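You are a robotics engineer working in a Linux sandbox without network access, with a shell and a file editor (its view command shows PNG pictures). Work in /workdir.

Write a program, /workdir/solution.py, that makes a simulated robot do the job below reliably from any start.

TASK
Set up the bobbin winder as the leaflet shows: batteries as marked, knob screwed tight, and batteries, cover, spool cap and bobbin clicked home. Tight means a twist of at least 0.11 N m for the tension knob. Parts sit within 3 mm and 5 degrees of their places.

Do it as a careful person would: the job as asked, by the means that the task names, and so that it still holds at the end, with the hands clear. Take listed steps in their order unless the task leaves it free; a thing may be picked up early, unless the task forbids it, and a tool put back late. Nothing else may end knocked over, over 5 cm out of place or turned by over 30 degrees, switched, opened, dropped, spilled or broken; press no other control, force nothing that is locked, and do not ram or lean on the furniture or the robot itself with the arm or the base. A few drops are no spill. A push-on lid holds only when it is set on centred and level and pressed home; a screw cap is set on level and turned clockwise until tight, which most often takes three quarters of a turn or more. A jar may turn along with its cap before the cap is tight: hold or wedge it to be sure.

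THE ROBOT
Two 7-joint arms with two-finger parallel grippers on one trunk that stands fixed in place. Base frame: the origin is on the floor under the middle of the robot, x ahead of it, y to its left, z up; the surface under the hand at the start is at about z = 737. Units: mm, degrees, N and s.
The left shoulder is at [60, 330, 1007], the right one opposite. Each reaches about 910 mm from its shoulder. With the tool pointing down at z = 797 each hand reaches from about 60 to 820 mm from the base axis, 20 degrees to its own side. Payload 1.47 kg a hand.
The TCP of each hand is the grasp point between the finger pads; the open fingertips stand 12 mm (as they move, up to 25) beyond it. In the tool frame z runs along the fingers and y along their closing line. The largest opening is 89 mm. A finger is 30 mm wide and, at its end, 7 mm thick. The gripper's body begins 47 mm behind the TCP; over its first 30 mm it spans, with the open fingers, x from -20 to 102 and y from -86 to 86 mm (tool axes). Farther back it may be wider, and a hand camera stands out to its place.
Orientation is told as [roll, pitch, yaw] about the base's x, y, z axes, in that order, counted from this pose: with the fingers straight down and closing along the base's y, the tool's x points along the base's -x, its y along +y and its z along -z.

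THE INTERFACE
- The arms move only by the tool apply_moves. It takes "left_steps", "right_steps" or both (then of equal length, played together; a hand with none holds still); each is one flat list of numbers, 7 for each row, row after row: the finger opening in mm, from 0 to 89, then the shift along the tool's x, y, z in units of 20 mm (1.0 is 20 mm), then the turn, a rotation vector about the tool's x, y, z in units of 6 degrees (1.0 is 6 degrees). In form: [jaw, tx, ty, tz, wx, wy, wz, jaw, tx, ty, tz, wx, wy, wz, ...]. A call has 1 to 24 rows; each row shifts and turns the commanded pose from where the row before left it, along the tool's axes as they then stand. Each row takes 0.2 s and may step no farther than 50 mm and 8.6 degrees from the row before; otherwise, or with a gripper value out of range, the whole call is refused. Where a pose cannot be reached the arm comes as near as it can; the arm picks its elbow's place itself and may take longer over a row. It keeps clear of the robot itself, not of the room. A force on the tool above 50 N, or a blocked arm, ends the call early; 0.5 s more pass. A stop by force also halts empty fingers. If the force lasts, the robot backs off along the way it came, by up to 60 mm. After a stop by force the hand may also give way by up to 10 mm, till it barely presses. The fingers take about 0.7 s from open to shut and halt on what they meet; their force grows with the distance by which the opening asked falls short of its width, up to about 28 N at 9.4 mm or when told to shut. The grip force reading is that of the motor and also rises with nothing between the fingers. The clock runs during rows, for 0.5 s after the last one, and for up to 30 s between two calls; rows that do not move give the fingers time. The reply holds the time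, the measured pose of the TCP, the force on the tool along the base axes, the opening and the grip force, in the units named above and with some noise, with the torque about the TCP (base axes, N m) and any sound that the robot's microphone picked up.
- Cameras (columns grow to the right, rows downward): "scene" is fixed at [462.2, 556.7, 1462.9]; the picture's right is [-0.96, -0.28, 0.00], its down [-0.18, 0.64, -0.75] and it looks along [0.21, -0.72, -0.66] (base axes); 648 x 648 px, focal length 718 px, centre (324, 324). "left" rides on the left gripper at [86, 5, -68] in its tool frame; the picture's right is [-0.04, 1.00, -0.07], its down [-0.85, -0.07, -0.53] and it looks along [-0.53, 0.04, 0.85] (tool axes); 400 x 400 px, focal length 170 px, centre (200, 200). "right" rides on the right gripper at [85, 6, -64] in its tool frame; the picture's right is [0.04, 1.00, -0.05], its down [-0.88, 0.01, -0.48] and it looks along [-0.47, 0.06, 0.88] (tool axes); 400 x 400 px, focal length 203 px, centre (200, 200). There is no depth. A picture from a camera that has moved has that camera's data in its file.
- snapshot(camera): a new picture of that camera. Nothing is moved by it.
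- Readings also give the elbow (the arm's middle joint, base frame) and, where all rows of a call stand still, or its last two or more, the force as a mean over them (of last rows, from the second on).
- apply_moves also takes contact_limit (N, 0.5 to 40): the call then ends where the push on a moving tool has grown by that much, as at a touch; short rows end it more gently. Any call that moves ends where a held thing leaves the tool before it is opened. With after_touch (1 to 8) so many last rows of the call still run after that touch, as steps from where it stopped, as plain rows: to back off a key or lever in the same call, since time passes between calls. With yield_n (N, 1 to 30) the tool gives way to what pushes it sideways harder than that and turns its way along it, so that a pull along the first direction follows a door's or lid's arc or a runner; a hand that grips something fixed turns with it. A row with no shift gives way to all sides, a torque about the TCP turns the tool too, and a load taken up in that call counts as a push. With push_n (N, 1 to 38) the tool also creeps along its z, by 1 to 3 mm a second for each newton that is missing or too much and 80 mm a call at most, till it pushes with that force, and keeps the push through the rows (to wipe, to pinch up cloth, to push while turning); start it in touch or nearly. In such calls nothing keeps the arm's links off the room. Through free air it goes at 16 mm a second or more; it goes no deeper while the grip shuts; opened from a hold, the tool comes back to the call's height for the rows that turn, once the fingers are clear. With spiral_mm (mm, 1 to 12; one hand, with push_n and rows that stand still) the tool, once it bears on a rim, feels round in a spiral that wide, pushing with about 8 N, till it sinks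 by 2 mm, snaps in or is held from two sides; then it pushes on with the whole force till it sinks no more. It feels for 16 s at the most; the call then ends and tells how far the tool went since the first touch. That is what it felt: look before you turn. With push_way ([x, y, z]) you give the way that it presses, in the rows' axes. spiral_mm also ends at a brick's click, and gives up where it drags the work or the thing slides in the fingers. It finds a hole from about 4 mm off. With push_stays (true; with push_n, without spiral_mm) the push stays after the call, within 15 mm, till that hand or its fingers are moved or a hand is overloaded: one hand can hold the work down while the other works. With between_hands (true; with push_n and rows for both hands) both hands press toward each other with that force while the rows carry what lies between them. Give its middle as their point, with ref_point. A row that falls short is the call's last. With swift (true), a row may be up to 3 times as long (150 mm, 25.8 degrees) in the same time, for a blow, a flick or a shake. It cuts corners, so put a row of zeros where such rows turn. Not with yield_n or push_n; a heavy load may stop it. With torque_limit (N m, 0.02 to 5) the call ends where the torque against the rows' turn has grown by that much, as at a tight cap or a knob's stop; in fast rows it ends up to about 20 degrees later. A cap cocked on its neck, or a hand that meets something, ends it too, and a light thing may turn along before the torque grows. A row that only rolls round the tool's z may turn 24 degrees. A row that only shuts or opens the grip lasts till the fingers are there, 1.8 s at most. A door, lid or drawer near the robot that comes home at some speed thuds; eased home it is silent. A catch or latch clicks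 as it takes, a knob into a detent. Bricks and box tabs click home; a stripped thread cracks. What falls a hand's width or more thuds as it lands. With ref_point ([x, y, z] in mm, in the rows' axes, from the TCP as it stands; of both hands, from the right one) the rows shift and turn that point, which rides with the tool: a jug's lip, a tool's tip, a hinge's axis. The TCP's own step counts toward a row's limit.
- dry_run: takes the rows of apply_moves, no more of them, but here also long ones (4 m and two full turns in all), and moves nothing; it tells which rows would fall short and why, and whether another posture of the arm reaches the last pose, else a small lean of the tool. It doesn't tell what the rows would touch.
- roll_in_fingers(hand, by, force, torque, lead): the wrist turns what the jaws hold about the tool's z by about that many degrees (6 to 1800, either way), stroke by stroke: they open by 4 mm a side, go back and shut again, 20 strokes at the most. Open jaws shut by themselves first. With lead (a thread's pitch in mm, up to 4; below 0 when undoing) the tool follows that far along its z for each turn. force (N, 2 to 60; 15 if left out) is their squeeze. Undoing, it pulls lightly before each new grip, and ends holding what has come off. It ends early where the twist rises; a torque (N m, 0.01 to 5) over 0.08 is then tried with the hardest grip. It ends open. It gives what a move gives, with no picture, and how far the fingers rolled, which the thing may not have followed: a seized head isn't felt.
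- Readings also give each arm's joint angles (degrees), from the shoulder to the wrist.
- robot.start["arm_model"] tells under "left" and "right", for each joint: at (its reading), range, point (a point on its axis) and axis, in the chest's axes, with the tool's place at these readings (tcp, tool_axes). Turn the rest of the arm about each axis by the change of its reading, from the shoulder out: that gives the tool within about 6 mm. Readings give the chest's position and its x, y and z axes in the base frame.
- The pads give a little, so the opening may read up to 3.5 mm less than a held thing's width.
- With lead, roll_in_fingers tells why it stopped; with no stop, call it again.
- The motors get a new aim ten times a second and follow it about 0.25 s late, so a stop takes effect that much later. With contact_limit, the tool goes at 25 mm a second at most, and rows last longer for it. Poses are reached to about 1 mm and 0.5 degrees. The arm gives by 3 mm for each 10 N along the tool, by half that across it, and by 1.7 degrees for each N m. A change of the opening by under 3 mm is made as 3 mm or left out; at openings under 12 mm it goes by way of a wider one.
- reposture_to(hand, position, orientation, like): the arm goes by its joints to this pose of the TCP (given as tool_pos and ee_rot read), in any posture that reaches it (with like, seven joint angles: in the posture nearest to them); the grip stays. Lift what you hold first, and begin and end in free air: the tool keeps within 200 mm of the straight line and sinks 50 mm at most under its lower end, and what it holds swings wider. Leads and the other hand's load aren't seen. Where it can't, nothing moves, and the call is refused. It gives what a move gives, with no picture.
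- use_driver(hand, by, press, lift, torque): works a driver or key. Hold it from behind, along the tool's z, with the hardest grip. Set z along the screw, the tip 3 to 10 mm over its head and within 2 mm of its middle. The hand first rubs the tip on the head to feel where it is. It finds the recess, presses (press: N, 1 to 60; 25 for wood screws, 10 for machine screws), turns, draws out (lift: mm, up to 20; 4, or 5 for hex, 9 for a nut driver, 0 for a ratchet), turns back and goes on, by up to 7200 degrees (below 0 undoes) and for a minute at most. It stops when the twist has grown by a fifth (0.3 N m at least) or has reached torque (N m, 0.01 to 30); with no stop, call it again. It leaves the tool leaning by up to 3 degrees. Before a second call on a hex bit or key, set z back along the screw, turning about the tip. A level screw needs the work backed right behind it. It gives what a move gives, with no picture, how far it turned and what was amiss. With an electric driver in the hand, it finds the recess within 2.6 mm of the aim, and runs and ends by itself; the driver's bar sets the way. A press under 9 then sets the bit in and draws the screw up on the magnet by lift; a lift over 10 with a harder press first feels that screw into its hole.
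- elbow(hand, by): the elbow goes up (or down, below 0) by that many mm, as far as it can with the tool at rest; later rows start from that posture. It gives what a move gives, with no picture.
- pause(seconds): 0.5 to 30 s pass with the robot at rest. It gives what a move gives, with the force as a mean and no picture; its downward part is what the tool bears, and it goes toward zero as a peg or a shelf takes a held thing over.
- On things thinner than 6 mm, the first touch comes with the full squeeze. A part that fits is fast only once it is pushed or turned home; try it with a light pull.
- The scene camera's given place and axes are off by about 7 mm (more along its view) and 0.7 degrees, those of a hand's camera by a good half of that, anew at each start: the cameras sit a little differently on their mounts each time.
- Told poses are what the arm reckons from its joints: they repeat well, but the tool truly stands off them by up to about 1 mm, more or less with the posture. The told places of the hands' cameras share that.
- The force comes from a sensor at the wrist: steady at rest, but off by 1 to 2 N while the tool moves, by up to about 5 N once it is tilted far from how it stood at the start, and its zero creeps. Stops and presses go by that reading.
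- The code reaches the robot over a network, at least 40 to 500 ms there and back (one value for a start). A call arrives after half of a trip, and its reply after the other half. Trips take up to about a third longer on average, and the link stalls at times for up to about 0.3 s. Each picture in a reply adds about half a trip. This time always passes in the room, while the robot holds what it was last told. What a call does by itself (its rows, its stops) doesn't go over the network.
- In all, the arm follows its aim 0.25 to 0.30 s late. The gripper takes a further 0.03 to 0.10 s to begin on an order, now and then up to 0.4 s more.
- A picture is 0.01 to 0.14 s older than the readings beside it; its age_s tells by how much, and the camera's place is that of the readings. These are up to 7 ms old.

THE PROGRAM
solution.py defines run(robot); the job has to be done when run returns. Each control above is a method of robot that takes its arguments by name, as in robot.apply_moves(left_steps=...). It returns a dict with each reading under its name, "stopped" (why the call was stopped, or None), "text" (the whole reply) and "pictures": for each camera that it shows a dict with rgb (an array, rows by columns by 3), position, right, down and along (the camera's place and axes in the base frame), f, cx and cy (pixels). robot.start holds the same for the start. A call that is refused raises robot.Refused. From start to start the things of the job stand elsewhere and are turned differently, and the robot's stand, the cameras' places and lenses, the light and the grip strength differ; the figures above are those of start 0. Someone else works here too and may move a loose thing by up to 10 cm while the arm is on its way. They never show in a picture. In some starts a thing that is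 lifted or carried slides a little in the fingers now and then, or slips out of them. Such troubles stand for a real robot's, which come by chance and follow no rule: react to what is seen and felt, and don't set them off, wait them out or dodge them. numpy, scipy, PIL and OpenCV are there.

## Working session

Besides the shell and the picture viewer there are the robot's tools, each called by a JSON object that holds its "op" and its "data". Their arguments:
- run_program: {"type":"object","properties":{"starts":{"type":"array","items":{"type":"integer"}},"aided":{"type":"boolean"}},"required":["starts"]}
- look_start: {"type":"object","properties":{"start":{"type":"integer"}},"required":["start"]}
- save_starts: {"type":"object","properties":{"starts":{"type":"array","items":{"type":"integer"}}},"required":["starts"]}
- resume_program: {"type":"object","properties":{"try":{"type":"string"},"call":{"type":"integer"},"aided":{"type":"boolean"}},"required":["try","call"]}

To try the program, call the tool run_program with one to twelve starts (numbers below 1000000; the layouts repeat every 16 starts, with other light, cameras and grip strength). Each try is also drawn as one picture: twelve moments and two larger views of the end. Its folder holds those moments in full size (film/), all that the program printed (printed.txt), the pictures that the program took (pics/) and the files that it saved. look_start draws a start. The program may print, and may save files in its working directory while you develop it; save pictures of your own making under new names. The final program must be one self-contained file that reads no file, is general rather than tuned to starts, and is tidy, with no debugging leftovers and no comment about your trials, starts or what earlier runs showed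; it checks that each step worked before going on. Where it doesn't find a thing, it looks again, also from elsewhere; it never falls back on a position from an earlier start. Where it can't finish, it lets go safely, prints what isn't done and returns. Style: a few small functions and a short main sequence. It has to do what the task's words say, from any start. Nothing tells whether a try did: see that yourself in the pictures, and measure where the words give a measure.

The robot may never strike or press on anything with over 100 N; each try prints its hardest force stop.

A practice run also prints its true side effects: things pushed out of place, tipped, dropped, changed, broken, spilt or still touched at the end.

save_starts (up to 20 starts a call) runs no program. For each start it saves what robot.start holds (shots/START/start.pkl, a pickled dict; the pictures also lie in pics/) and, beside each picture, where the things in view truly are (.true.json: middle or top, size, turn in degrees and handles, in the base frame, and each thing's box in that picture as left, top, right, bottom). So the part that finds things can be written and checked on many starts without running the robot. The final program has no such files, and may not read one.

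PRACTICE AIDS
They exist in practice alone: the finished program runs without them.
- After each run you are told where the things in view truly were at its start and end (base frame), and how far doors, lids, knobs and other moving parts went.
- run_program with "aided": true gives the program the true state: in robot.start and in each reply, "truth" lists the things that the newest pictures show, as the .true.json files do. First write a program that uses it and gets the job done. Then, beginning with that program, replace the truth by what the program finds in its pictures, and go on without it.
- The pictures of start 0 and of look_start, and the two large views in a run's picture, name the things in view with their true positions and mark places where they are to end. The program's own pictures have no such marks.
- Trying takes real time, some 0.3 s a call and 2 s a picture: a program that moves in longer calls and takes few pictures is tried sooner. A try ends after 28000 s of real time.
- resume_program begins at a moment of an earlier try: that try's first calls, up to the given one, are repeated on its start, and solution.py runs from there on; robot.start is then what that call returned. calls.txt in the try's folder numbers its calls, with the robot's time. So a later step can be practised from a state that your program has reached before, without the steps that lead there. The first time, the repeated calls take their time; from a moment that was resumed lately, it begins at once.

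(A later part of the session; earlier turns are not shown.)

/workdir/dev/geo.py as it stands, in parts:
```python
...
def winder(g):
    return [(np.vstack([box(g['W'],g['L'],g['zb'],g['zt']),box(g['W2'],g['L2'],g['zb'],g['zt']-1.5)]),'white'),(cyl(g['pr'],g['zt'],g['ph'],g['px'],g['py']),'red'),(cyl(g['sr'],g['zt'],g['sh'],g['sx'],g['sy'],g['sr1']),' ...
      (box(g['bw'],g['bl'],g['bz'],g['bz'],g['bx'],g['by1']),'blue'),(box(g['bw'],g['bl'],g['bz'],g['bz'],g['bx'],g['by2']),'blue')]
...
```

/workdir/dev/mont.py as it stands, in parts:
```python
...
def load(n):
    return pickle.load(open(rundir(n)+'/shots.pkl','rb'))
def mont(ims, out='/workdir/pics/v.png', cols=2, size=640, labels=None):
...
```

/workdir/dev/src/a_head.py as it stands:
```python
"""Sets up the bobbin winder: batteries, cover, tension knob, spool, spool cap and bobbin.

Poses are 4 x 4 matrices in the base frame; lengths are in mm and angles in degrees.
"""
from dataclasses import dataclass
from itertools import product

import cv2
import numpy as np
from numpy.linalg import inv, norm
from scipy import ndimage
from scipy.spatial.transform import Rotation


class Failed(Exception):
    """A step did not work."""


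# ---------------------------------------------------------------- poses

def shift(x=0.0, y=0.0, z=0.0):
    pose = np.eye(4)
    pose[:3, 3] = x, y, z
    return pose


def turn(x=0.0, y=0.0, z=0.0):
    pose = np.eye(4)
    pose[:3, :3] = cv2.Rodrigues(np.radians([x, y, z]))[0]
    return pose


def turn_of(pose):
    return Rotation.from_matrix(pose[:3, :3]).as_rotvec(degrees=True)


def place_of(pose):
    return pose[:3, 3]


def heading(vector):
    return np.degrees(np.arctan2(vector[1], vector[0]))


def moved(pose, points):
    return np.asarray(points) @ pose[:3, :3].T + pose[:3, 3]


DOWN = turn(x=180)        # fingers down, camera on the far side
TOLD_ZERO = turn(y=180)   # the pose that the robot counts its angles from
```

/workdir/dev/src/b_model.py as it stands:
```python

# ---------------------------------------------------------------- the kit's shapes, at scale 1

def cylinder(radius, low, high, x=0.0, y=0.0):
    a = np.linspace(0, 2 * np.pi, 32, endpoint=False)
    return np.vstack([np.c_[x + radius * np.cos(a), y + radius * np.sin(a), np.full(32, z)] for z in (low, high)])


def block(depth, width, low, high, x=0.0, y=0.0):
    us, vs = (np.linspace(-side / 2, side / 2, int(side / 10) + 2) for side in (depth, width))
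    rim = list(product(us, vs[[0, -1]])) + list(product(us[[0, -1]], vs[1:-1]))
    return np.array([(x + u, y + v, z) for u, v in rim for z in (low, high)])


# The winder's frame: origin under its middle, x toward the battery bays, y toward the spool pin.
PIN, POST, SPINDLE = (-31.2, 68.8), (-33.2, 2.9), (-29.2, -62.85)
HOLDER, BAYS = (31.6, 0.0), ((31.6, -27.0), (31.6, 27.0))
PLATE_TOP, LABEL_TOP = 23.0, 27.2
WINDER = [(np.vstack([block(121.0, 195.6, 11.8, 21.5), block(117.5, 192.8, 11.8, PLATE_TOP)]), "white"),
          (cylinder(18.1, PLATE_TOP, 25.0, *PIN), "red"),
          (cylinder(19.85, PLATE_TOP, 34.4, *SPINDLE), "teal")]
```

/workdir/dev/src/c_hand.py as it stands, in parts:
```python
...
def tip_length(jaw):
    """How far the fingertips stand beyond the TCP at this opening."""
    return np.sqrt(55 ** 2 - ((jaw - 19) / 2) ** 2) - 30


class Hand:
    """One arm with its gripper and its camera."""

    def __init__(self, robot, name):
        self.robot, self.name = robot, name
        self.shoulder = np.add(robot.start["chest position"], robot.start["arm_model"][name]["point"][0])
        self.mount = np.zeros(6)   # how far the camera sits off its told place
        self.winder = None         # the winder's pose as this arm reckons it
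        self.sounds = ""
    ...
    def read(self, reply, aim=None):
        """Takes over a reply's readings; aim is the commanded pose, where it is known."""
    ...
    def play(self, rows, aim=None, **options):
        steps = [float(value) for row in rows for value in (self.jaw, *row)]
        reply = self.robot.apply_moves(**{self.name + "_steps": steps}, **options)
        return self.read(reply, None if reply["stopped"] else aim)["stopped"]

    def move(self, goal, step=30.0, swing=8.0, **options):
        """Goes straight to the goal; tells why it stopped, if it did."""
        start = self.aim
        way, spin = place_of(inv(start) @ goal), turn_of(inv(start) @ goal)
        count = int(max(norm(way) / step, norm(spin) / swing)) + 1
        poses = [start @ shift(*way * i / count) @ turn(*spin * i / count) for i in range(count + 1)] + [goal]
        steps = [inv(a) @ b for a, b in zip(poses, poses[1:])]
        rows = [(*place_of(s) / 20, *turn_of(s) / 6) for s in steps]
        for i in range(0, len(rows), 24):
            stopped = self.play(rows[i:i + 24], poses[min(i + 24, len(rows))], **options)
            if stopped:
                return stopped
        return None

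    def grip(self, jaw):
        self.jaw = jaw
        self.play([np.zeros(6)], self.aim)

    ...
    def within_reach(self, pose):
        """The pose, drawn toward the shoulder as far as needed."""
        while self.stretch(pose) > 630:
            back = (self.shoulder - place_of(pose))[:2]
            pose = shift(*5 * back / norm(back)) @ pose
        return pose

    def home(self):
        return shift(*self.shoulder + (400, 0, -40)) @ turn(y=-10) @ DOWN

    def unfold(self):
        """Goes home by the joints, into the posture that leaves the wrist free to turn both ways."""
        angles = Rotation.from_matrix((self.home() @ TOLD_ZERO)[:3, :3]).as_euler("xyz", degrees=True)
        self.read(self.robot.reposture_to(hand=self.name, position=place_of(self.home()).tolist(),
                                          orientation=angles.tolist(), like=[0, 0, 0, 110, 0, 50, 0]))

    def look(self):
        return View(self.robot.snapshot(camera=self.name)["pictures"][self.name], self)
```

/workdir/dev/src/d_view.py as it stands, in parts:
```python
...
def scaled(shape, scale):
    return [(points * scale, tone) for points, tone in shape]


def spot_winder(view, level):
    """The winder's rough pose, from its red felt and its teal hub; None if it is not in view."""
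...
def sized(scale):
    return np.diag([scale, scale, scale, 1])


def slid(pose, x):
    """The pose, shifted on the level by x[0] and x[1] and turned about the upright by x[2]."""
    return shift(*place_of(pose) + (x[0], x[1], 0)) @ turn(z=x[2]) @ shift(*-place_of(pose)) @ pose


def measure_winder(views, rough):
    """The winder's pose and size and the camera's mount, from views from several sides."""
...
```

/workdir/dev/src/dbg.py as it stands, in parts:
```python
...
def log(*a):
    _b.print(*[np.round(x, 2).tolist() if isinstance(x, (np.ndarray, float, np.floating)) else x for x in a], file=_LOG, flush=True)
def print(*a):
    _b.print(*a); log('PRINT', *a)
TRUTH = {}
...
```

View /workdir/pics/v.png

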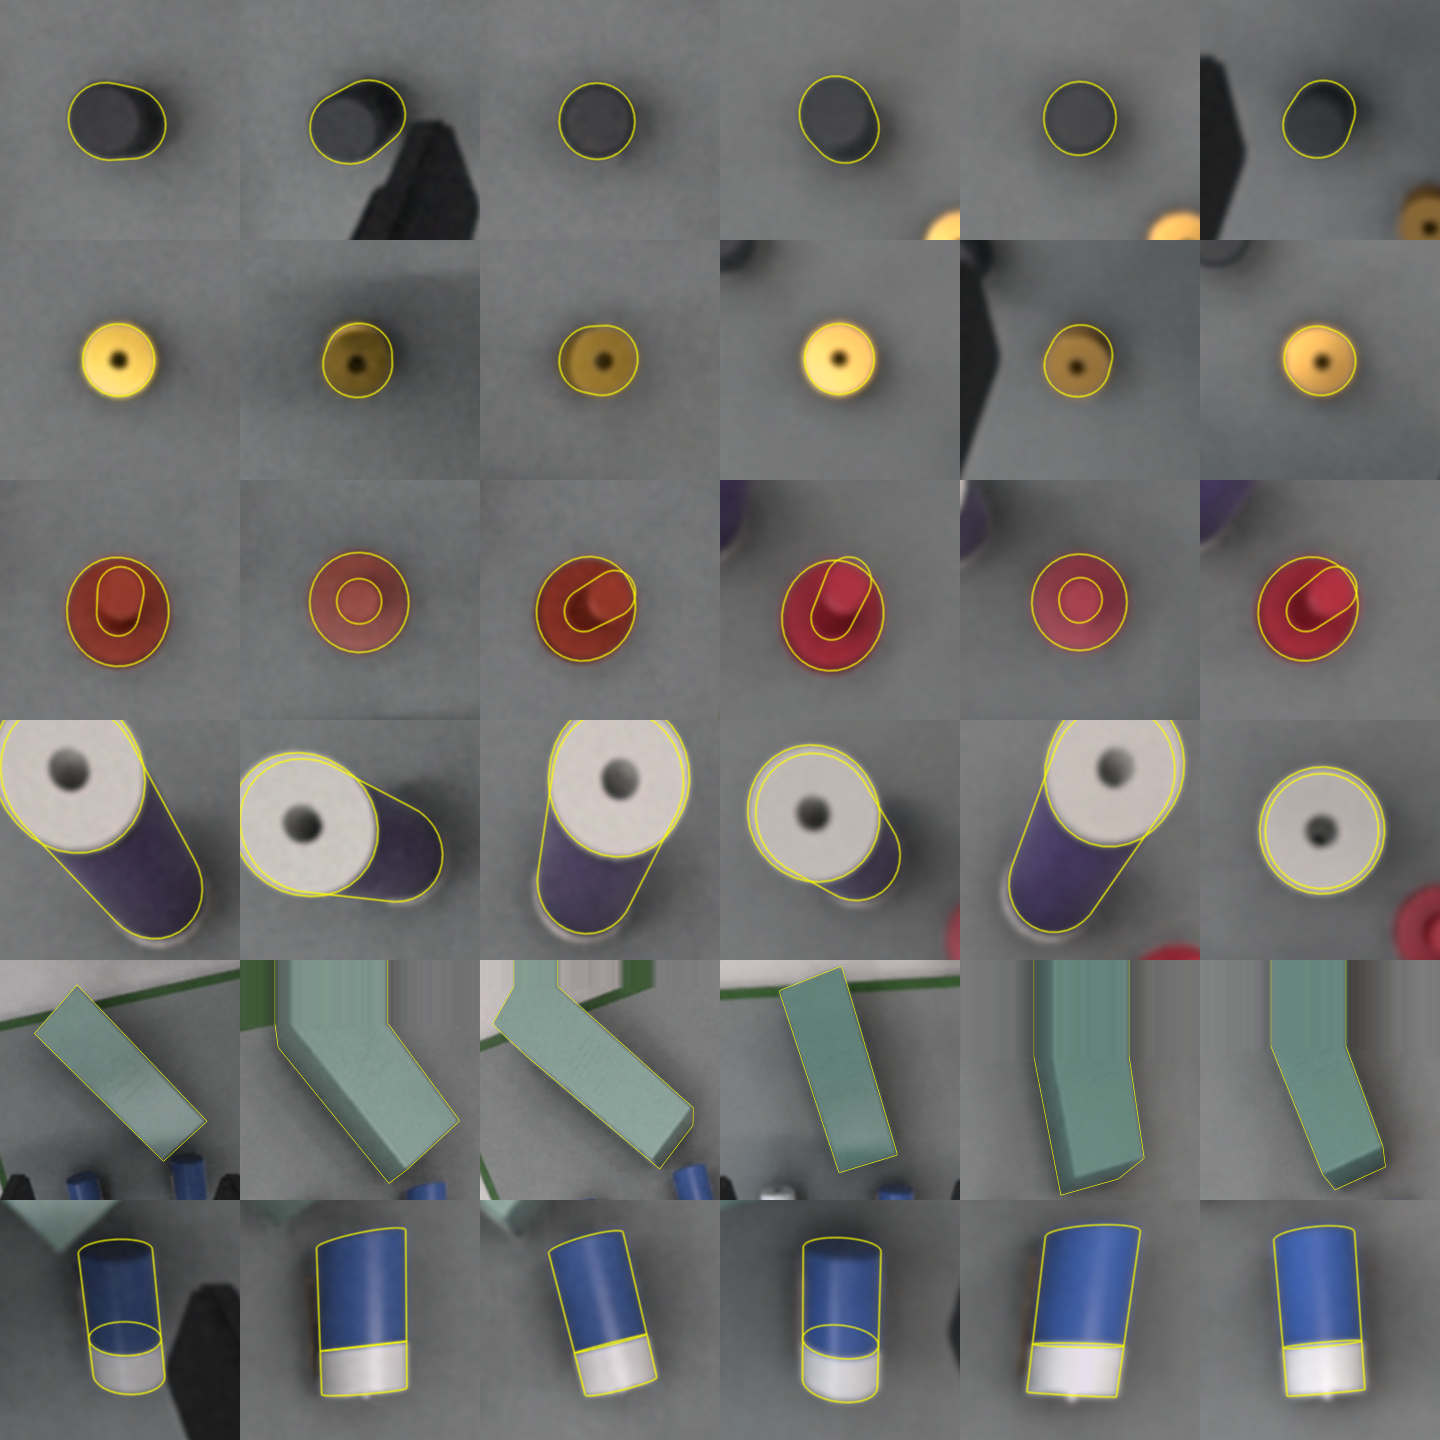

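```bash
cd /workdir; python3 - <<'EOF'
s=open('dev/src/b_model.py').read()
s=s[:s.index("# The winder's frame")]+'''def lying(points):
    return moved(turn(y=90), points)


# The winder's frame: origin under its middle, x toward the battery bays, y toward the spool pin.
PIN, POST, SPINDLE = (-31.25, 68.75), (-33.2, 2.9), (-29.3, -62.85)
HOLDER, BAYS = (31.6, 0.0), ((31.6, -27.0), (31.6, 27.0))
PLATE_TOP, LABEL_TOP = 23.6, 27.7
WINDER = [(np.vstack([block(120.7, 195.2, 12.3, 22.1), block(117.5, 192.6, 12.3, PLATE_TOP)]), "white"),
          (cylinder(17.7, PLATE_TOP, 25.4, *PIN), "red"),
          (cylinder(19.85, PLATE_TOP, 34.4, *SPINDLE), "teal")]


@dataclass(eq=False)
class Part:
    """A kind of loose part. Its frame has z up as it is fitted, and x along it if it is long."""
    name: str
    shape: list      # convex pieces with their colours
    width: float     # between the fingers
    hold: float      # how far down the fingertips reach
    foot: float
    top: float
    seat: float      # the height of its origin on the winder
    entry: float     # how far above its seat it is clear of what takes it


BATTERY = Part("battery", [(lying(cylinder(12.4, -24.2, 8.5)), "blue"), (lying(cylinder(12.4, 8.5, 22.9)), "white")],
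               width=25.2, hold=-5.0, foot=-12.6, top=12.6, seat=40.2, entry=19.0)
COVER = Part("cover", [(block(118.3, 39.4, 0, 33.2), "teal")],
             width=40.0, hold=14.0, foot=0.0, top=34.0, seat=23.6, entry=30.0)
KNOB = Part("tension knob", [(np.vstack([cylinder(12.75, 0, 15.5), cylinder(11.5, 0, 17.0)]), "black")],
            width=25.4, hold=3.0, foot=0.0, top=17.7, seat=34.0, entry=12.0)
SPOOL = Part("spool", [(cylinder(16.5, 4.5, 51.5), "purple"), (cylinder(17.6, 52.0, 53.8), "white")],
             width=34.5, hold=28.0, foot=0.0, top=54.0, seat=25.4, entry=66.0)
CAP = Part("spool cap", [(cylinder(18.1, 0, 2.5), "red"), (cylinder(7.45, 0, 16.8), "red")],
           width=15.0, hold=6.0, foot=0.0, top=16.8, seat=79.4, entry=12.0)
BOBBIN = Part("bobbin", [(cylinder(12.4, 0, 10.4), "gold")],
              width=24.6, hold=2.5, foot=0.0, top=10.8, seat=37.8, entry=14.0)

'''
open('dev/src/b_model.py','w').write(s)
s=open('dev/src/c_hand.py').read()
a=s.index("        start = self.aim\n"); b=s.index("        steps = [inv(a) @ b")
s=s[:a]+'''        start, end = self.coordinates(self.aim), self.coordinates(goal)
        change = end - start
        count = int(max(norm(change[:3]) / step, (norm(change[3:5]) + abs(change[5])) / swing)) + 1
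        poses = [tool_pose(c[:3], c[3:5], c[5]) for c in np.linspace(start, end, count + 1)] + [goal]
'''+s[b:]
s=s.replace('''    def move(self''','''    def coordinates(self, pose):
        """Place, tilt and yaw of a pose; the yaw is counted so that the wrist never passes its end stop."""
        axis = np.cross((0, 0, -1), pose[:3, 2])
        tilt = axis[:2] * heading((-pose[2, 2], norm(axis))) / max(norm(axis), 1e-9)
        outward = heading(place_of(pose) - self.shoulder)
        return np.r_[place_of(pose), tilt, outward + wrapped(heading((turn(*-tilt) @ pose)[:, 0]) - outward)]

    def move(self''')
s=s.replace('''class Hand:''','''def tool_pose(place, tilt, yaw):
    return shift(*place) @ turn(*tilt) @ turn(z=yaw) @ DOWN


class Hand:''')
open('dev/src/c_hand.py','w').write(s)
s=open('dev/src/a_head.py').read()
s=s.replace('''def moved(''','''def wrapped(angle):
    return (angle + 180) % 360 - 180


def moved(''')
open('dev/src/a_head.py','w').write(s)
EOF
cat > dev/exp1.py <<'EOF'
def viewing(hand, target, lean, spin, distance):
    az = heading(target - hand.shoulder)
    R = turn(z=az) @ turn(y=-lean) @ turn(z=spin) @ DOWN
    return shift(*target) @ R @ shift(*-(np.array([86, 0, -68]) + distance * np.array([-0.35, 0, 0.94])))
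def tr(name, near):
    t = min(TRUTH[name], key=lambda t: norm(np.array(t['centre'])[:2] - near[:2])); W = TRUTH['bobbin winder'][0]
    Tw = shift(*W['centre'][:2], W['foot_top_z'][0]) @ turn(z=W['yaw'] + 90) @ sized(W['size'][0] / 200)
    log('TRUE', name, moved(inv(Tw), t['centre']), t['centre'], t['yaw'], t['tilt'], t['foot_top_z'], 'winder', W['centre'], W['yaw'])
def run(robot):
    L, R = Hand(robot, 'left'), Hand(robot, 'right')
    for h in (L, R): h.unfold()
    R.move(shift(580, -100, 1000) @ turn(y=-28) @ DOWN); rough = spot_winder(R.look(), 746)
    for h, sg in ((R, -1), (L, 1)):
        V = []
        for lean, spin, d in ((25, -75 * sg, 230), (28, 0, 330), (5, 0, 220), (25, 75 * sg, 230)):
            T = viewing(h, moved(rough, (0, 0, 23)), lean, spin, d); T[2, 3] = max(T[2, 3], 746 + 140)
            h.move(h.within_reach(T)); V.append(h.look())
        h.winder, h.mount, sh = measure_winder(V, rough); log('winder', place_of(h.winder), heading(h.winder[:, 0]), norm(h.winder[:, 0]), h.mount, sh)
        h.move(h.home())
    T0 = {k: list(v) for k, v in TRUTH.items()}; T0['battery'] = [t for t in robot.start['truth'] if t['name'] == 'battery']
    for h, part, t, xy, yaw in ((L, BATTERY, T0['battery'][0], BAYS[0], -90), (L, BATTERY, T0['battery'][1], BAYS[1], -90), (L, COVER, T0['battery cover'][0], HOLDER, -90), (R, SPOOL, T0['large thread spool'][0], PIN, 0), (R, CAP, T0['spool cap'][0], PIN, 0), (R, BOBBIN, T0['large bobbin'][0], SPINDLE, 0), (R, KNOB, T0['tension knob'][0], POST, 0)):
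        s = norm(h.winder[:, 0]); z0 = h.winder[2, 3]; log('=====', part.name)
        T = viewing(h, np.array(t['centre']), 25, 0, 170); T[2, 3] = z0 + 150
        h.move(T); h.grip(part.width * s + 22)
        P = shift(*t['centre'][:2], z0 - part.foot * s) @ turn(z=t['yaw'] if yaw else 0)
        x, sh = fit([h.look()], scaled(part.shape, s), lambda x: (slid(P, x), None), (3, 3, 5 if yaw else .01)); P = slid(P, x); log('fit', x, sh)
        G = turn(z=180 if part is BATTERY else 0) @ shift(z=part.hold * s + tip_length(part.width * s)) @ DOWN
        h.move(shift(z=80) @ P @ G); h.move(shift(z=8) @ P @ G); h.move(P @ G, contact_limit=6); h.grip(0); h.look()
        seat = h.winder @ shift(*xy, part.seat) @ turn(z=yaw) @ sized(1 / s)
        up = P @ G; up[2, 3] = z0 + 110 + G[2, 3] - part.foot
        h.move(up); h.look()
        over = seat @ G; over[2, 3] = up[2, 3]
        h.move(over); h.move(shift(z=part.entry * s + 5) @ seat @ G); h.look(); tr(t['name'], place_of(seat))
        log('goal', place_of(seat @ G))
        h.move(shift(z=-3) @ seat @ G, step=2, contact_limit=2.5); h.look(); tr(t['name'], place_of(seat))
        if part is KNOB:
            h.play([np.zeros(6)] * 5, push_n=5)
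            for i in range(3):
                h.play([[0, 0, 0, 0, 0, 1]] * 8, push_n=5); h.look(); tr(t['name'], place_of(seat))
            h.read(robot.roll_in_fingers(hand='right', by=1800, force=25, torque=0.14, lead=1.5)); h.look(); tr(t['name'], place_of(seat))
        else:
            for f in (4, 8, 12, 16, 22, 30) if part is not SPOOL else (4,):
                h.play([np.zeros(6)] * 6, push_n=f)
            h.look(); tr(t['name'], place_of(seat))
        h.grip(part.width * s + 10)
        h.move(over); h.look(); tr(t['name'], place_of(seat))
        if part in (COVER, KNOB): h.move(h.home())
    robot.snapshot(camera='scene')
EOF
cat dev/src/?_*.py dev/exp1.py dev/src/dbg.py > solution.py
```

```text
(no output)
```

{"op": "run_program", "data": {"starts": [9], "aided": true}}

```text
start 9: the program ran to its end; ended at 269 s after 197 calls; force stops 2, the hardest at 60 N; side effects: none; picture: runs/008_start9/film.png
truly, at the start (base frame, mm): large thread spool middle [738.0, -248.0, 772.0], turned -141.0 degrees; battery middle [658.0, 154.0, 757.0], turned 177.0 degrees; battery middle [659.0, 239.0, 757.0], turned 180.0 degrees; battery cover middle [754.0, 191.0, 762.0], turned 33.0 degrees; tension knob middle [642.0, -225.0, 753.0], turned -17.0 degrees; spool cap middle [711.0, -334.0, 753.0], turned 106.0 degrees; large bobbin middle [637.0, -318.0, 750.0], turned 114.0 degrees; bobbin winder middle [637.0, -44.0, 791.0], turned -90.0 degrees; green-edged project board middle [657.0, -44.0, 741.0], turned -90.0 degrees
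truly, at the end (base frame, mm): battery middle [677.0, -122.0, 792.0], turned -55.0 degrees; battery cover middle [670.0, -79.0, 808.0], turned -88.0 degrees; tension knob middle [642.0, -225.0, 753.0], turned -17.0 degrees; large bobbin middle [589.0, -111.0, 780.0], turned 117.0 degrees; bobbin winder middle [646.0, -99.0, 791.0], turned -80.0 degrees; green-edged project board middle [657.0, -44.0, 741.0], turned -91.0 degrees
```

```bash
cd /workdir; grep -v shot runs/008*/log.txt | grep "{\|^[a-zT=]\|sound\|heard" | sed 's/ q \[[^]]*\]//; s/the force on the tool changed.*/TOUCH/; s/ apply/ a/' | cut -c1-260
```

```text
winder [636.49, -43.19, 744.6] -0.65 1.02 [-0.66, 2.98, -5.43, -0.1, 0.11, 0.03] 0.95
winder [637.13, -45.05, 743.28] -0.59 1.03 [-0.42, -1.96, -3.93, -0.13, -0.39, -0.1] 0.94
===== battery
fit [-0.03, -1.52, 0.35] 0.98
#28 t49.1 l a2 {'contact_limit': 6} [657.6, 152.0, 776.3] [0.2, 0.2, 177.2] F [-0.1, 0.0, 0.1] M [0.0, -0.03, 0.0] jaw 48.3 0.1
TRUE battery [28.43, -10.78, 63.73] [666.0, -55.0, 809.0] -98.0 2 [795.0, 823.0] winder [637.0, -44.0, 791.0] -90.0
goal [669.25, -73.07, 804.28]
#36 t58.7 l a16 {'contact_limit': 2.5} [665.9, -57.4, 824.7] [-0.1, 0.1, -97.0] F [-0.1, 0.1, 0.4] M [0.04, -0.04, -0.01] jaw 25.5 27.6 stopped in row 5 (left hand): TOUCH
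TRUE battery [28.43, -12.75, 60.78] [666.0, -57.0, 806.0] -97.0 2 [792.0, 820.0] winder [637.0, -44.0, 791.0] -90.0
#38 t60.6 l a6 {'push_n': 4} [665.5, -57.0, 824.7] [0.0, 0.1, -97.0] F [-0.9, -0.1, 3.2] M [0.11, 0.0, 0.0] jaw 25.5 27.7
#39 t62.4 l a6 {'push_n': 8} [665.5, -57.0, 824.7] [0.1, 0.2, -96.9] F [-3.1, 1.3, 8.0] M [0.17, 0.0, 0.02] jaw 25.5 27.6
#40 t64.3 l a6 {'push_n': 12} [665.5, -57.1, 824.6] [0.2, 0.2, -96.9] F [-4.4, 2.2, 11.6] M [0.24, 0.06, 0.04] jaw 25.5 28.0
#41 t66.1 l a6 {'push_n': 16} [665.8, -57.3, 824.6] [0.4, 0.2, -97.0] F [-4.3, 1.6, 15.9] M [0.32, 0.13, 0.05] jaw 25.5 28.0
#42 t67.9 l a6 {'push_n': 22} [666.2, -59.2, 819.8] [0.5, 0.0, -97.0] F [-5.1, 0.0, 17.1] M [0.29, 0.09, 0.07] jaw 25.5 28.2
#43 t69.7 l a6 {'push_n': 30} [665.8, -60.1, 817.6] [0.7, 0.1, -97.1] F [-8.0, 1.9, 29.0] M [0.55, 0.31, 0.06] jaw 25.5 28.3
TRUE battery [28.43, -14.71, 57.84] [667.0, -59.0, 803.0] -97.0 16 [783.0, 822.0] winder [638.0, -44.0, 791.0] -90.0
TRUE battery [30.39, -18.63, 50.98] [669.0, -63.0, 796.0] -102.0 36 [770.0, 822.0] winder [638.0, -44.0, 791.0] -90.0
===== battery
fit [0.03, -1.42, -0.63] 0.95
#53 t82.0 l a2 {'contact_limit': 6} [660.3, 237.9, 771.8] [-0.1, 0.0, 179.2] F [0.3, -0.5, 0.6] M [0.08, 0.04, 0.0] jaw 47.9 0.1
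TRUE battery [31.37, 25.49, 68.63] [670.0, -18.0, 814.0] -90.0 3 [800.0, 827.0] winder [638.0, -44.0, 791.0] -90.0
goal [669.82, -17.69, 804.28]
#61 t92.7 l a15 {'contact_limit': 2.5} [669.7, -16.8, 809.1] [0.0, -0.2, -90.5] F [0.3, 0.2, 0.8] M [0.05, 0.1, -0.04] jaw 25.1 28.3 stopped in row 12 (left hand): TOUCH
TRUE battery [31.37, 25.49, 50.0] [670.0, -18.0, 795.0] -90.0 4 [781.0, 808.0] winder [638.0, -44.0, 791.0] -90.0
#63 t94.6 l a6 {'push_n': 4} [669.7, -16.8, 809.1] [-0.1, -0.2, -90.5] F [-2.6, 2.5, 2.7] M [-0.01, 0.07, -0.08] jaw 25.1 28.0
#64 t96.5 l a6 {'push_n': 8} [670.2, -16.8, 808.6] [-0.1, -0.3, -90.5] F [-5.1, 4.1, 8.0] M [-0.04, 0.13, -0.09] jaw 25.1 27.5
#65 t98.3 l a6 {'push_n': 12} [670.5, -16.9, 808.0] [0.2, -0.4, -90.6] F [-5.2, 4.2, 10.9] M [0.01, 0.14, -0.09] jaw 25.1 27.4
#66 t100.1 l a6 {'push_n': 16} [670.7, -17.2, 804.8] [0.3, -0.2, -90.6] F [-6.2, 4.1, 12.2] M [0.25, 0.11, -0.12] jaw 25.1 28.3
#67 t101.9 l a6 {'push_n': 22} [670.7, -18.0, 799.4] [0.4, 0.0, -90.7] F [-10.9, 7.1, 20.4] M [0.27, 0.15, -0.13] jaw 25.1 28.4 heard: snap
#68 t103.7 l a6 {'push_n': 30} [670.9, -18.0, 797.0] [0.5, -0.4, -90.5] F [-14.4, 8.8, 28.2] M [0.14, 0.25, -0.05] jaw 24.7 28.0
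TRUE battery [30.91, 27.01, 40.2] [671.0, -18.0, 785.0] -90.0 11 [770.0, 800.0] winder [639.0, -45.0, 791.0] -91.0
TRUE battery [30.91, 27.01, 40.2] [671.0, -18.0, 785.0] -91.0 11 [770.0, 800.0] winder [639.0, -45.0, 791.0] -91.0
===== cover
fit [0.1, -2.05, 0.85] 0.64
#78 t117.5 l a2 {'contact_limit': 6} [754.4, 188.6, 780.0] [0.1, -0.2, -146.3] F [0.1, 0.1, 0.2] M [-0.01, 0.0, -0.01] jaw 62.7 0.0
TRUE battery cover [35.13, 9.44, 84.31] [675.0, -36.0, 830.0] -86.0 1 [812.0, 848.0] winder [639.0, -45.0, 791.0] -91.0
goal [669.54, -45.38, 805.73]
#86 t126.8 l a22 {'contact_limit': 2.5} [673.7, -36.5, 848.1] [-0.4, 0.1, 94.0] F [-0.1, 0.4, 1.1] M [0.04, -0.01, -0.02] jaw 40.7 27.6 stopped in row 3 (left hand): TOUCH
TRUE battery cover [34.15, 9.42, 84.31] [674.0, -36.0, 830.0] -86.0 1 [812.0, 848.0] winder [639.0, -45.0, 791.0] -91.0
#88 t128.7 l a6 {'push_n': 4} [673.9, -36.5, 848.1] [-0.1, 0.1, 93.9] F [-1.0, 0.7, 4.5] M [-0.06, 0.06, -0.03] jaw 40.7 28.1
#89 t130.6 l a6 {'push_n': 8} [673.9, -36.4, 848.0] [-0.1, 0.3, 93.9] F [-0.6, 0.5, 6.8] M [-0.17, 0.1, -0.01] jaw 40.7 27.8
#90 t132.4 l a6 {'push_n': 12} [674.1, -36.4, 847.9] [-0.2, 0.5, 93.9] F [-1.2, 2.0, 11.7] M [-0.19, 0.22, -0.06] jaw 40.7 28.1
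#91 t134.2 l a6 {'push_n': 16} [674.5, -36.4, 847.7] [-0.2, 0.7, 93.8] F [-2.8, 3.5, 16.1] M [-0.28, 0.32, -0.11] jaw 40.7 28.0
#92 t136.0 l a6 {'push_n': 22} [675.3, -36.6, 847.2] [-0.2, 1.0, 93.7] F [-4.3, 4.5, 21.6] M [-0.29, 0.47, -0.16] jaw 40.7 28.1
#93 t137.8 l a6 {'push_n': 30} [676.3, -35.0, 838.4] [-0.3, 1.0, 93.7] F [-3.8, 6.6, 22.8] M [-0.28, 0.5, -0.21] jaw 40.7 27.9
TRUE battery cover [37.06, 11.43, 79.41] [677.0, -34.0, 825.0] -87.0 15 [793.0, 857.0] winder [639.0, -45.0, 791.0] -91.0
TRUE battery cover [26.21, 15.17, 62.75] [666.0, -30.0, 808.0] -99.0 23 [768.0, 848.0] winder [639.0, -45.0, 791.0] -91.0
===== spool
fit [-0.5, 0.8, 0.0] 0.52
#104 t153.6 r a2 {'contact_limit': 6} [737.6, -247.1, 797.1] [0.1, 0.1, 179.9] F [0.2, 0.1, 0.2] M [-0.01, 0.02, 0.0] jaw 56.6 0.1
TRUE large thread spool [-33.55, 68.05, 123.53] [606.0, 25.0, 870.0] -142.0 1 [842.0, 898.0] winder [639.0, -45.0, 791.0] -91.0
goal [605.56, 26.99, 823.24]
#112 t163.7 r a24 {'contact_limit': 2.5} [606.0, 26.5, 882.4] [0.0, 0.3, 179.3] F [1.1, -0.2, -0.6] M [-0.04, 0.02, 0.0] jaw 35.0 27.6 stopped in row 9 (right hand): TOUCH
TRUE large thread spool [-32.57, 68.07, 110.78] [607.0, 25.0, 857.0] -142.0 1 [829.0, 885.0] winder [639.0, -45.0, 791.0] -91.0
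#114 t165.6 r a6 {'push_n': 4} [606.3, 26.7, 871.8] [0.3, -0.1, 179.3] F [2.4, -0.9, 0.3] M [-0.1, -0.05, 0.0] jaw 35.0 27.6
TRUE large thread spool [-32.58, 69.05, 100.98] [607.0, 26.0, 847.0] -142.0 1 [819.0, 874.0] winder [639.0, -45.0, 791.0] -91.0
TRUE large thread spool [-31.59, 68.09, 52.94] [608.0, 25.0, 798.0] -160.0 0 [770.0, 825.0] winder [639.0, -45.0, 791.0] -91.0
===== spool cap
fit [-0.7, 0.77, 0.0] 1.0
#124 t176.8 r a2 {'contact_limit': 6} [710.7, -333.3, 775.5] [-0.2, 0.0, 179.9] F [0.3, 0.3, 0.0] M [-0.04, 0.03, 0.0] jaw 36.9 0.1
TRUE spool cap [-33.56, 69.03, 103.92] [606.0, 26.0, 850.0] 105.0 0 [842.0, 859.0] winder [639.0, -45.0, 791.0] -91.0
goal [605.56, 26.99, 856.3]
#132 t186.2 r a11 {'contact_limit': 2.5} [606.3, 26.3, 867.2] [-0.2, -0.1, 179.3] F [0.8, -0.4, 0.1] M [-0.02, 0.0, 0.0] jaw 15.6 27.8 stopped in row 5 (right hand): TOUCH
TRUE spool cap [-32.57, 68.07, 98.04] [607.0, 25.0, 844.0] 105.0 0 [836.0, 853.0] winder [639.0, -45.0, 791.0] -91.0
#134 t188.2 r a6 {'push_n': 4} [606.5, 26.4, 867.0] [-0.2, 0.2, 179.2] F [1.1, -1.0, 3.8] M [-0.08, -0.02, 0.0] jaw 15.6 27.6
#135 t190.0 r a6 {'push_n': 8} [606.5, 26.3, 858.3] [-0.2, 0.2, 179.2] F [0.1, -3.0, 8.3] M [-0.1, 0.14, 0.0] jaw 15.6 28.4
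#136 t191.8 r a6 {'push_n': 12} [606.7, 26.3, 858.2] [-0.2, 0.2, 179.2] F [-2.5, -4.2, 12.7] M [-0.18, 0.15, 0.0] jaw 15.6 27.9
#137 t193.6 r a6 {'push_n': 16} [606.8, 26.3, 858.1] [-0.3, 0.3, 179.2] F [-4.4, -5.7, 16.9] M [-0.21, 0.23, 0.0] jaw 15.6 27.8
#138 t195.4 r a6 {'push_n': 22} [606.8, 26.0, 856.6] [-0.3, 0.4, 179.1] F [-7.2, -7.5, 20.7] M [-0.24, 0.16, -0.04] jaw 15.6 28.3 heard: snap
#139 t197.3 r a6 {'push_n': 30} [607.5, 26.3, 854.6] [-0.3, 0.7, 179.1] F [-9.9, -10.0, 30.0] M [-0.38, 0.2, -0.03] jaw 15.6 28.1
TRUE spool cap [-31.59, 68.09, 88.24] [608.0, 25.0, 834.0] 106.0 0 [826.0, 843.0] winder [639.0, -45.0, 791.0] -91.0
TRUE spool cap [-31.59, 68.09, 88.24] [608.0, 25.0, 834.0] 106.0 0 [826.0, 843.0] winder [639.0, -45.0, 791.0] -91.0
===== bobbin
fit [-0.71, 0.78, 0.0] 1.0
#149 t209.1 r a2 {'contact_limit': 6} [636.5, -317.1, 770.8] [0.1, -0.2, -179.8] F [0.2, 0.0, -0.1] M [0.0, 0.02, 0.0] jaw 46.7 0.0
TRUE large bobbin [-39.19, -2.05, 62.75] [607.0, -108.0, 808.0] 113.0 0 [802.0, 814.0] winder [646.0, -99.0, 791.0] -80.0
goal [606.01, -106.67, 810.45]
#157 t218.2 r a12 {'contact_limit': 2.5} [607.0, -106.4, 816.7] [0.1, 0.0, 179.1] F [0.2, 0.0, 0.3] M [0.0, 0.02, 0.0] jaw 24.7 28.1 stopped in row 9 (right hand): TOUCH
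TRUE large bobbin [-38.22, -2.22, 50.98] [608.0, -108.0, 796.0] 113.0 0 [790.0, 801.0] winder [646.0, -99.0, 791.0] -80.0
#159 t220.2 r a6 {'push_n': 4} [607.2, -106.4, 816.7] [0.0, 0.2, 179.1] F [1.0, 0.8, 2.6] M [-0.01, -0.02, 0.0] jaw 24.7 27.6
#160 t222.1 r a6 {'push_n': 8} [607.2, -106.4, 816.7] [-0.1, 0.3, 179.2] F [-1.8, -0.5, 7.6] M [-0.02, 0.03, 0.01] jaw 24.7 27.5
#161 t223.9 r a6 {'push_n': 12} [607.2, -106.4, 816.6] [-0.1, 0.3, 179.2] F [-4.5, -1.9, 12.8] M [0.0, 0.09, 0.02] jaw 24.7 28.1
#162 t225.8 r a6 {'push_n': 16} [607.7, -106.2, 815.7] [-0.1, 0.3, 179.2] F [-5.8, -2.6, 15.7] M [0.0, 0.2, 0.03] jaw 24.3 28.2
#163 t227.6 r a6 {'push_n': 22} [606.7, -106.0, 804.3] [-0.2, 0.2, 179.2] F [-10.0, -4.3, 19.1] M [0.03, 0.15, 0.06] jaw 23.9 28.0
#164 t229.4 r a6 {'push_n': 30} [606.8, -106.1, 804.1] [-0.6, 0.4, 179.4] F [-14.3, -6.2, 29.5] M [0.06, 0.19, 0.09] jaw 23.9 27.8
TRUE large bobbin [-44.81, -0.06, 44.12] [601.0, -107.0, 789.0] 102.0 48 [774.0, 804.0] winder [646.0, -99.0, 791.0] -80.0
TRUE large bobbin [-57.08, -1.88, 35.29] [589.0, -111.0, 780.0] 117.0 90 [768.0, 793.0] winder [646.0, -99.0, 791.0] -80.0
===== tension knob
fit [-0.75, 0.6, -0.0] 0.76
#174 t241.3 r a2 {'contact_limit': 6} [640.8, -223.7, 791.4] [0.0, -0.3, 179.9] F [-0.6, -1.0, 2.2] M [0.07, 0.01, 0.02] jaw 47.9 0.0 stops so far: 1, the hardest at 50 N stopped in row 1 (right hand): TOUCH
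TRUE tension knob [-25.31, -120.97, 8.82] [642.0, -225.0, 753.0] -17.0 0 [744.0, 762.0] winder [646.0, -99.0, 791.0] -80.0
goal [602.81, -39.86, 807.07]
#182 t249.0 r a24 {'contact_limit': 2.5} [604.5, -39.6, 867.5] [-0.7, 0.7, 179.6] F [0.6, -0.1, 1.3] M [0.0, 0.05, 0.01] jaw 0.0 17.6 stops so far: 2, the hardest at 60 N stopped in row 3 (right hand): TOUCH
TRUE tension knob [-25.31, -120.97, 8.82] [642.0, -225.0, 753.0] -17.0 0 [744.0, 762.0] winder [646.0, -99.0, 791.0] -80.0
#184 t250.7 r a5 {'push_n': 5} [605.0, -39.1, 867.1] [-0.8, 0.7, 179.7] F [-2.0, -0.5, 4.9] M [0.04, 0.1, 0.02] jaw 0.0 21.9 stops so far: 2, the hardest at 60 N
#185 t252.9 r a8 {'push_n': 5} [605.6, -40.2, 867.3] [-0.7, 0.0, 131.5] F [-0.1, -0.9, 4.3] M [0.0, 0.12, 0.03] jaw 0.0 17.8 stops so far: 2, the hardest at 60 N
TRUE tension knob [-25.31, -120.97, 8.82] [642.0, -225.0, 753.0] -17.0 0 [744.0, 762.0] winder [646.0, -99.0, 791.0] -80.0
#187 t255.2 r a8 {'push_n': 5} [605.8, -39.9, 867.3] [-0.8, -0.7, 83.4] F [-0.1, -0.9, 4.6] M [-0.07, 0.03, 0.03] jaw 0.0 18.8 stops so far: 2, the hardest at 60 N
TRUE tension knob [-25.31, -120.97, 8.82] [642.0, -225.0, 753.0] -17.0 0 [744.0, 762.0] winder [646.0, -99.0, 791.0] -80.0
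#189 t257.6 r a8 {'push_n': 5} [606.0, -40.3, 867.4] [0.3, -0.9, 35.5] F [0.4, -1.8, 5.2] M [-0.04, 0.14, 0.04] jaw 0.0 18.1 stops so far: 2, the hardest at 60 N
TRUE tension knob [-25.31, -120.97, 8.82] [642.0, -225.0, 753.0] -17.0 0 [744.0, 762.0] winder [646.0, -99.0, 791.0] -80.0
#191 t259.8 r roll_0 {'by': 1800, 'force': 25, 'torque': 0.14, 'lead': 1.5} [605.5, -40.4, 867.5] [0.4, -1.0, 35.7] F [0.3, 0.1, 0.7] M [-0.02, 0.07, 0.0] jaw 0.0 17.7 stops so far: 2, the hardest at 60 N fingers rolled: 0.0 strokes: 0 stopped: the jaws are sh
TRUE tension knob [-25.31, -120.97, 8.82] [642.0, -225.0, 753.0] -17.0 0 [744.0, 762.0] winder [646.0, -99.0, 791.0] -80.0
TRUE tension knob [-25.31, -120.97, 8.82] [642.0, -225.0, 753.0] -17.0 0 [744.0, 762.0] winder [646.0, -99.0, 791.0] -80.0
cpu 2.03
```

```bash
cd /workdir; grep "^#\(31\|33\|34\|83\|84\|141\|142\|144\|145\|147\|148\|172\|173\) " runs/008*/log.txt | cut -c1-520; cd dev; python3 - <<'EOF'
from mont import *
S=load(8)
for i,s in enumerate(S):
    print(i,s['call'],[(t['centre'],t['yaw']) for t in s['truth'] if t['name']=='bobbin winder'],end='; ') if 30<i<46 else 0
mont([S[i]['rgb'] for i in (10,12,17,19,22,24,26,31,33,35,38,40,43,45,47)],cols=5,size=360,labels=(10,12,17,19,22,24,26,31,33,35,38,40,43,45,47))
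EOF
```

```text
#31 t52.6 l apply5  [658.4, 152.8, 884.6] [0.2, 0.0, 177.6] F [-0.1, 0.0, -0.7] M [0.02, -0.01, 0.0] jaw 25.5 28.2 q [31, 35, -19, 82, 13, 63, 6]
#33 t55.8 l apply13  [666.5, -43.1, 884.4] [-0.1, 0.0, -102.0] F [-0.1, 0.3, -0.8] M [-0.03, -0.02, 0.0] jaw 25.5 27.8 q [36, 68, -20, 25, 18, 88, 105] left hand out of reach, approached as far as the arm can: row 11 (row 11: the arm is stretched; short by 11.0 mm and 4.0 degrees)
#34 t57.0 l apply3  [665.3, -55.7, 828.1] [-0.2, 0.1, -97.7] F [-0.3, 0.4, -1.2] M [-0.04, -0.06, -0.01] jaw 25.5 28.2 q [38, 69, -20, 32, 19, 80, 109]
#83 t124.4 l apply17  [674.3, -30.8, 889.9] [-0.2, 0.1, 97.5] F [0.2, -0.2, -0.6] M [0.04, 0.02, 0.0] jaw 40.7 27.5 q [29, 69, 6, 20, -6, 89, -50] left hand out of reach, approached as far as the arm can: row 16 (row 16: the arm is stretched; short by 16.0 mm and 8.0 degrees)
#84 t125.6 l apply3  [674.3, -35.6, 847.8] [-0.1, 0.3, 94.0] F [-0.9, 2.8, 8.5] M [-0.06, 0.12, -0.06] jaw 40.7 28.3 q [30, 64, 1, 36, -1, 78, -54]
#141 t199.2 r apply1  [607.4, 26.2, 854.5] [-0.2, 0.7, 179.1] F [0.4, 0.2, 0.0] M [-0.03, 0.05, 0.0] jaw 25.5 0.1 q [31, 41, 2, 75, -2, 61, 35]
#142 t200.5 r apply3  [603.9, 27.2, 863.4] [0.1, -0.8, 179.7] F [0.2, 0.2, 0.2] M [-0.03, 0.02, 0.0] jaw 25.5 0.0 q [31, 42, 2, 73, -1, 65, 34]
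#144 t203.8 r apply13  [573.7, -318.6, 883.1] [0.3, 24.6, -178.6] F [1.0, 0.2, 0.0] M [-0.01, 0.14, -0.01] jaw 25.5 0.1 q [8, 3, -7, 138, 0, 13, 0]
#145 t204.8 r apply1  [573.8, -318.4, 883.0] [0.3, 24.6, -178.6] F [1.0, 0.1, 0.4] M [-0.01, 0.15, 0.0] jaw 46.7 0.1 q [8, 3, -7, 138, 0, 13, 0]
#147 t206.6 r apply5  [636.8, -316.7, 847.8] [0.1, -0.3, -179.8] F [0.5, 0.1, 0.4] M [0.01, 0.05, 0.0] jaw 46.7 0.0 q [6, 27, -6, 99, 3, 52, -1]
#148 t208.0 r apply4  [636.5, -316.9, 777.4] [0.1, -0.3, -179.8] F [0.2, 0.1, 0.4] M [-0.01, 0.02, 0.0] jaw 46.7 0.0 q [6, 34, -5, 101, 4, 44, -1]
#172 t238.9 r apply6  [641.2, -224.1, 849.0] [-0.1, 0.0, 179.9] F [0.2, 0.2, 0.4] M [-0.03, 0.0, 0.0] jaw 47.9 0.1 q [13, 30, -3, 96, 2, 54, 9]
#173 t240.2 r apply4  [640.4, -224.1, 791.4] [0.1, -0.3, 179.9] F [0.3, -0.9, 1.0] M [0.06, -0.03, -0.01] jaw 47.9 0.0 q [13, 35, -3, 97, 2, 47, 8] stops so far: 1, the hardest at 50 N stopped in row 4 (right hand): the force on the tool passed its limit at 50 N (the readings are from after the stop); the commanded pose is now the measured one
31 106 [([639.0, -45.0, 791.0], -91.0)]; 32 108 [([639.0, -45.0, 791.0], -91.0)]; 33 111 [([639.0, -45.0, 791.0], -91.0)]; 34 113 [([639.0, -45.0, 791.0], -91.0)]; 35 115 [([639.0, -45.0, 791.0], -91.0)]; 36 118 [([639.0, -45.0, 791.0], -91.0)]; 37 121 [([639.0, -45.0, 791.0], -91.0)]; 38 126 [([639.0, -45.0, 791.0], -91.0)]; 39 128 [([639.0, -45.0, 791.0], -91.0)]; 40 131 [([639.0, -45.0, 791.0], -91.0)]; 41 133 [([639.0, -45.0, 791.0], -91.0)]; 42 140 [([639.0, -45.0, 791.0], -91.0)]; 43 143 [([639.0, -45.0, 791.0], -91.0)]; 44 146 [([646.0, -99.0, 791.0], -80.0)]; 45 151 [([646.0, -99.0, 791.0], -80.0)]; 
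```

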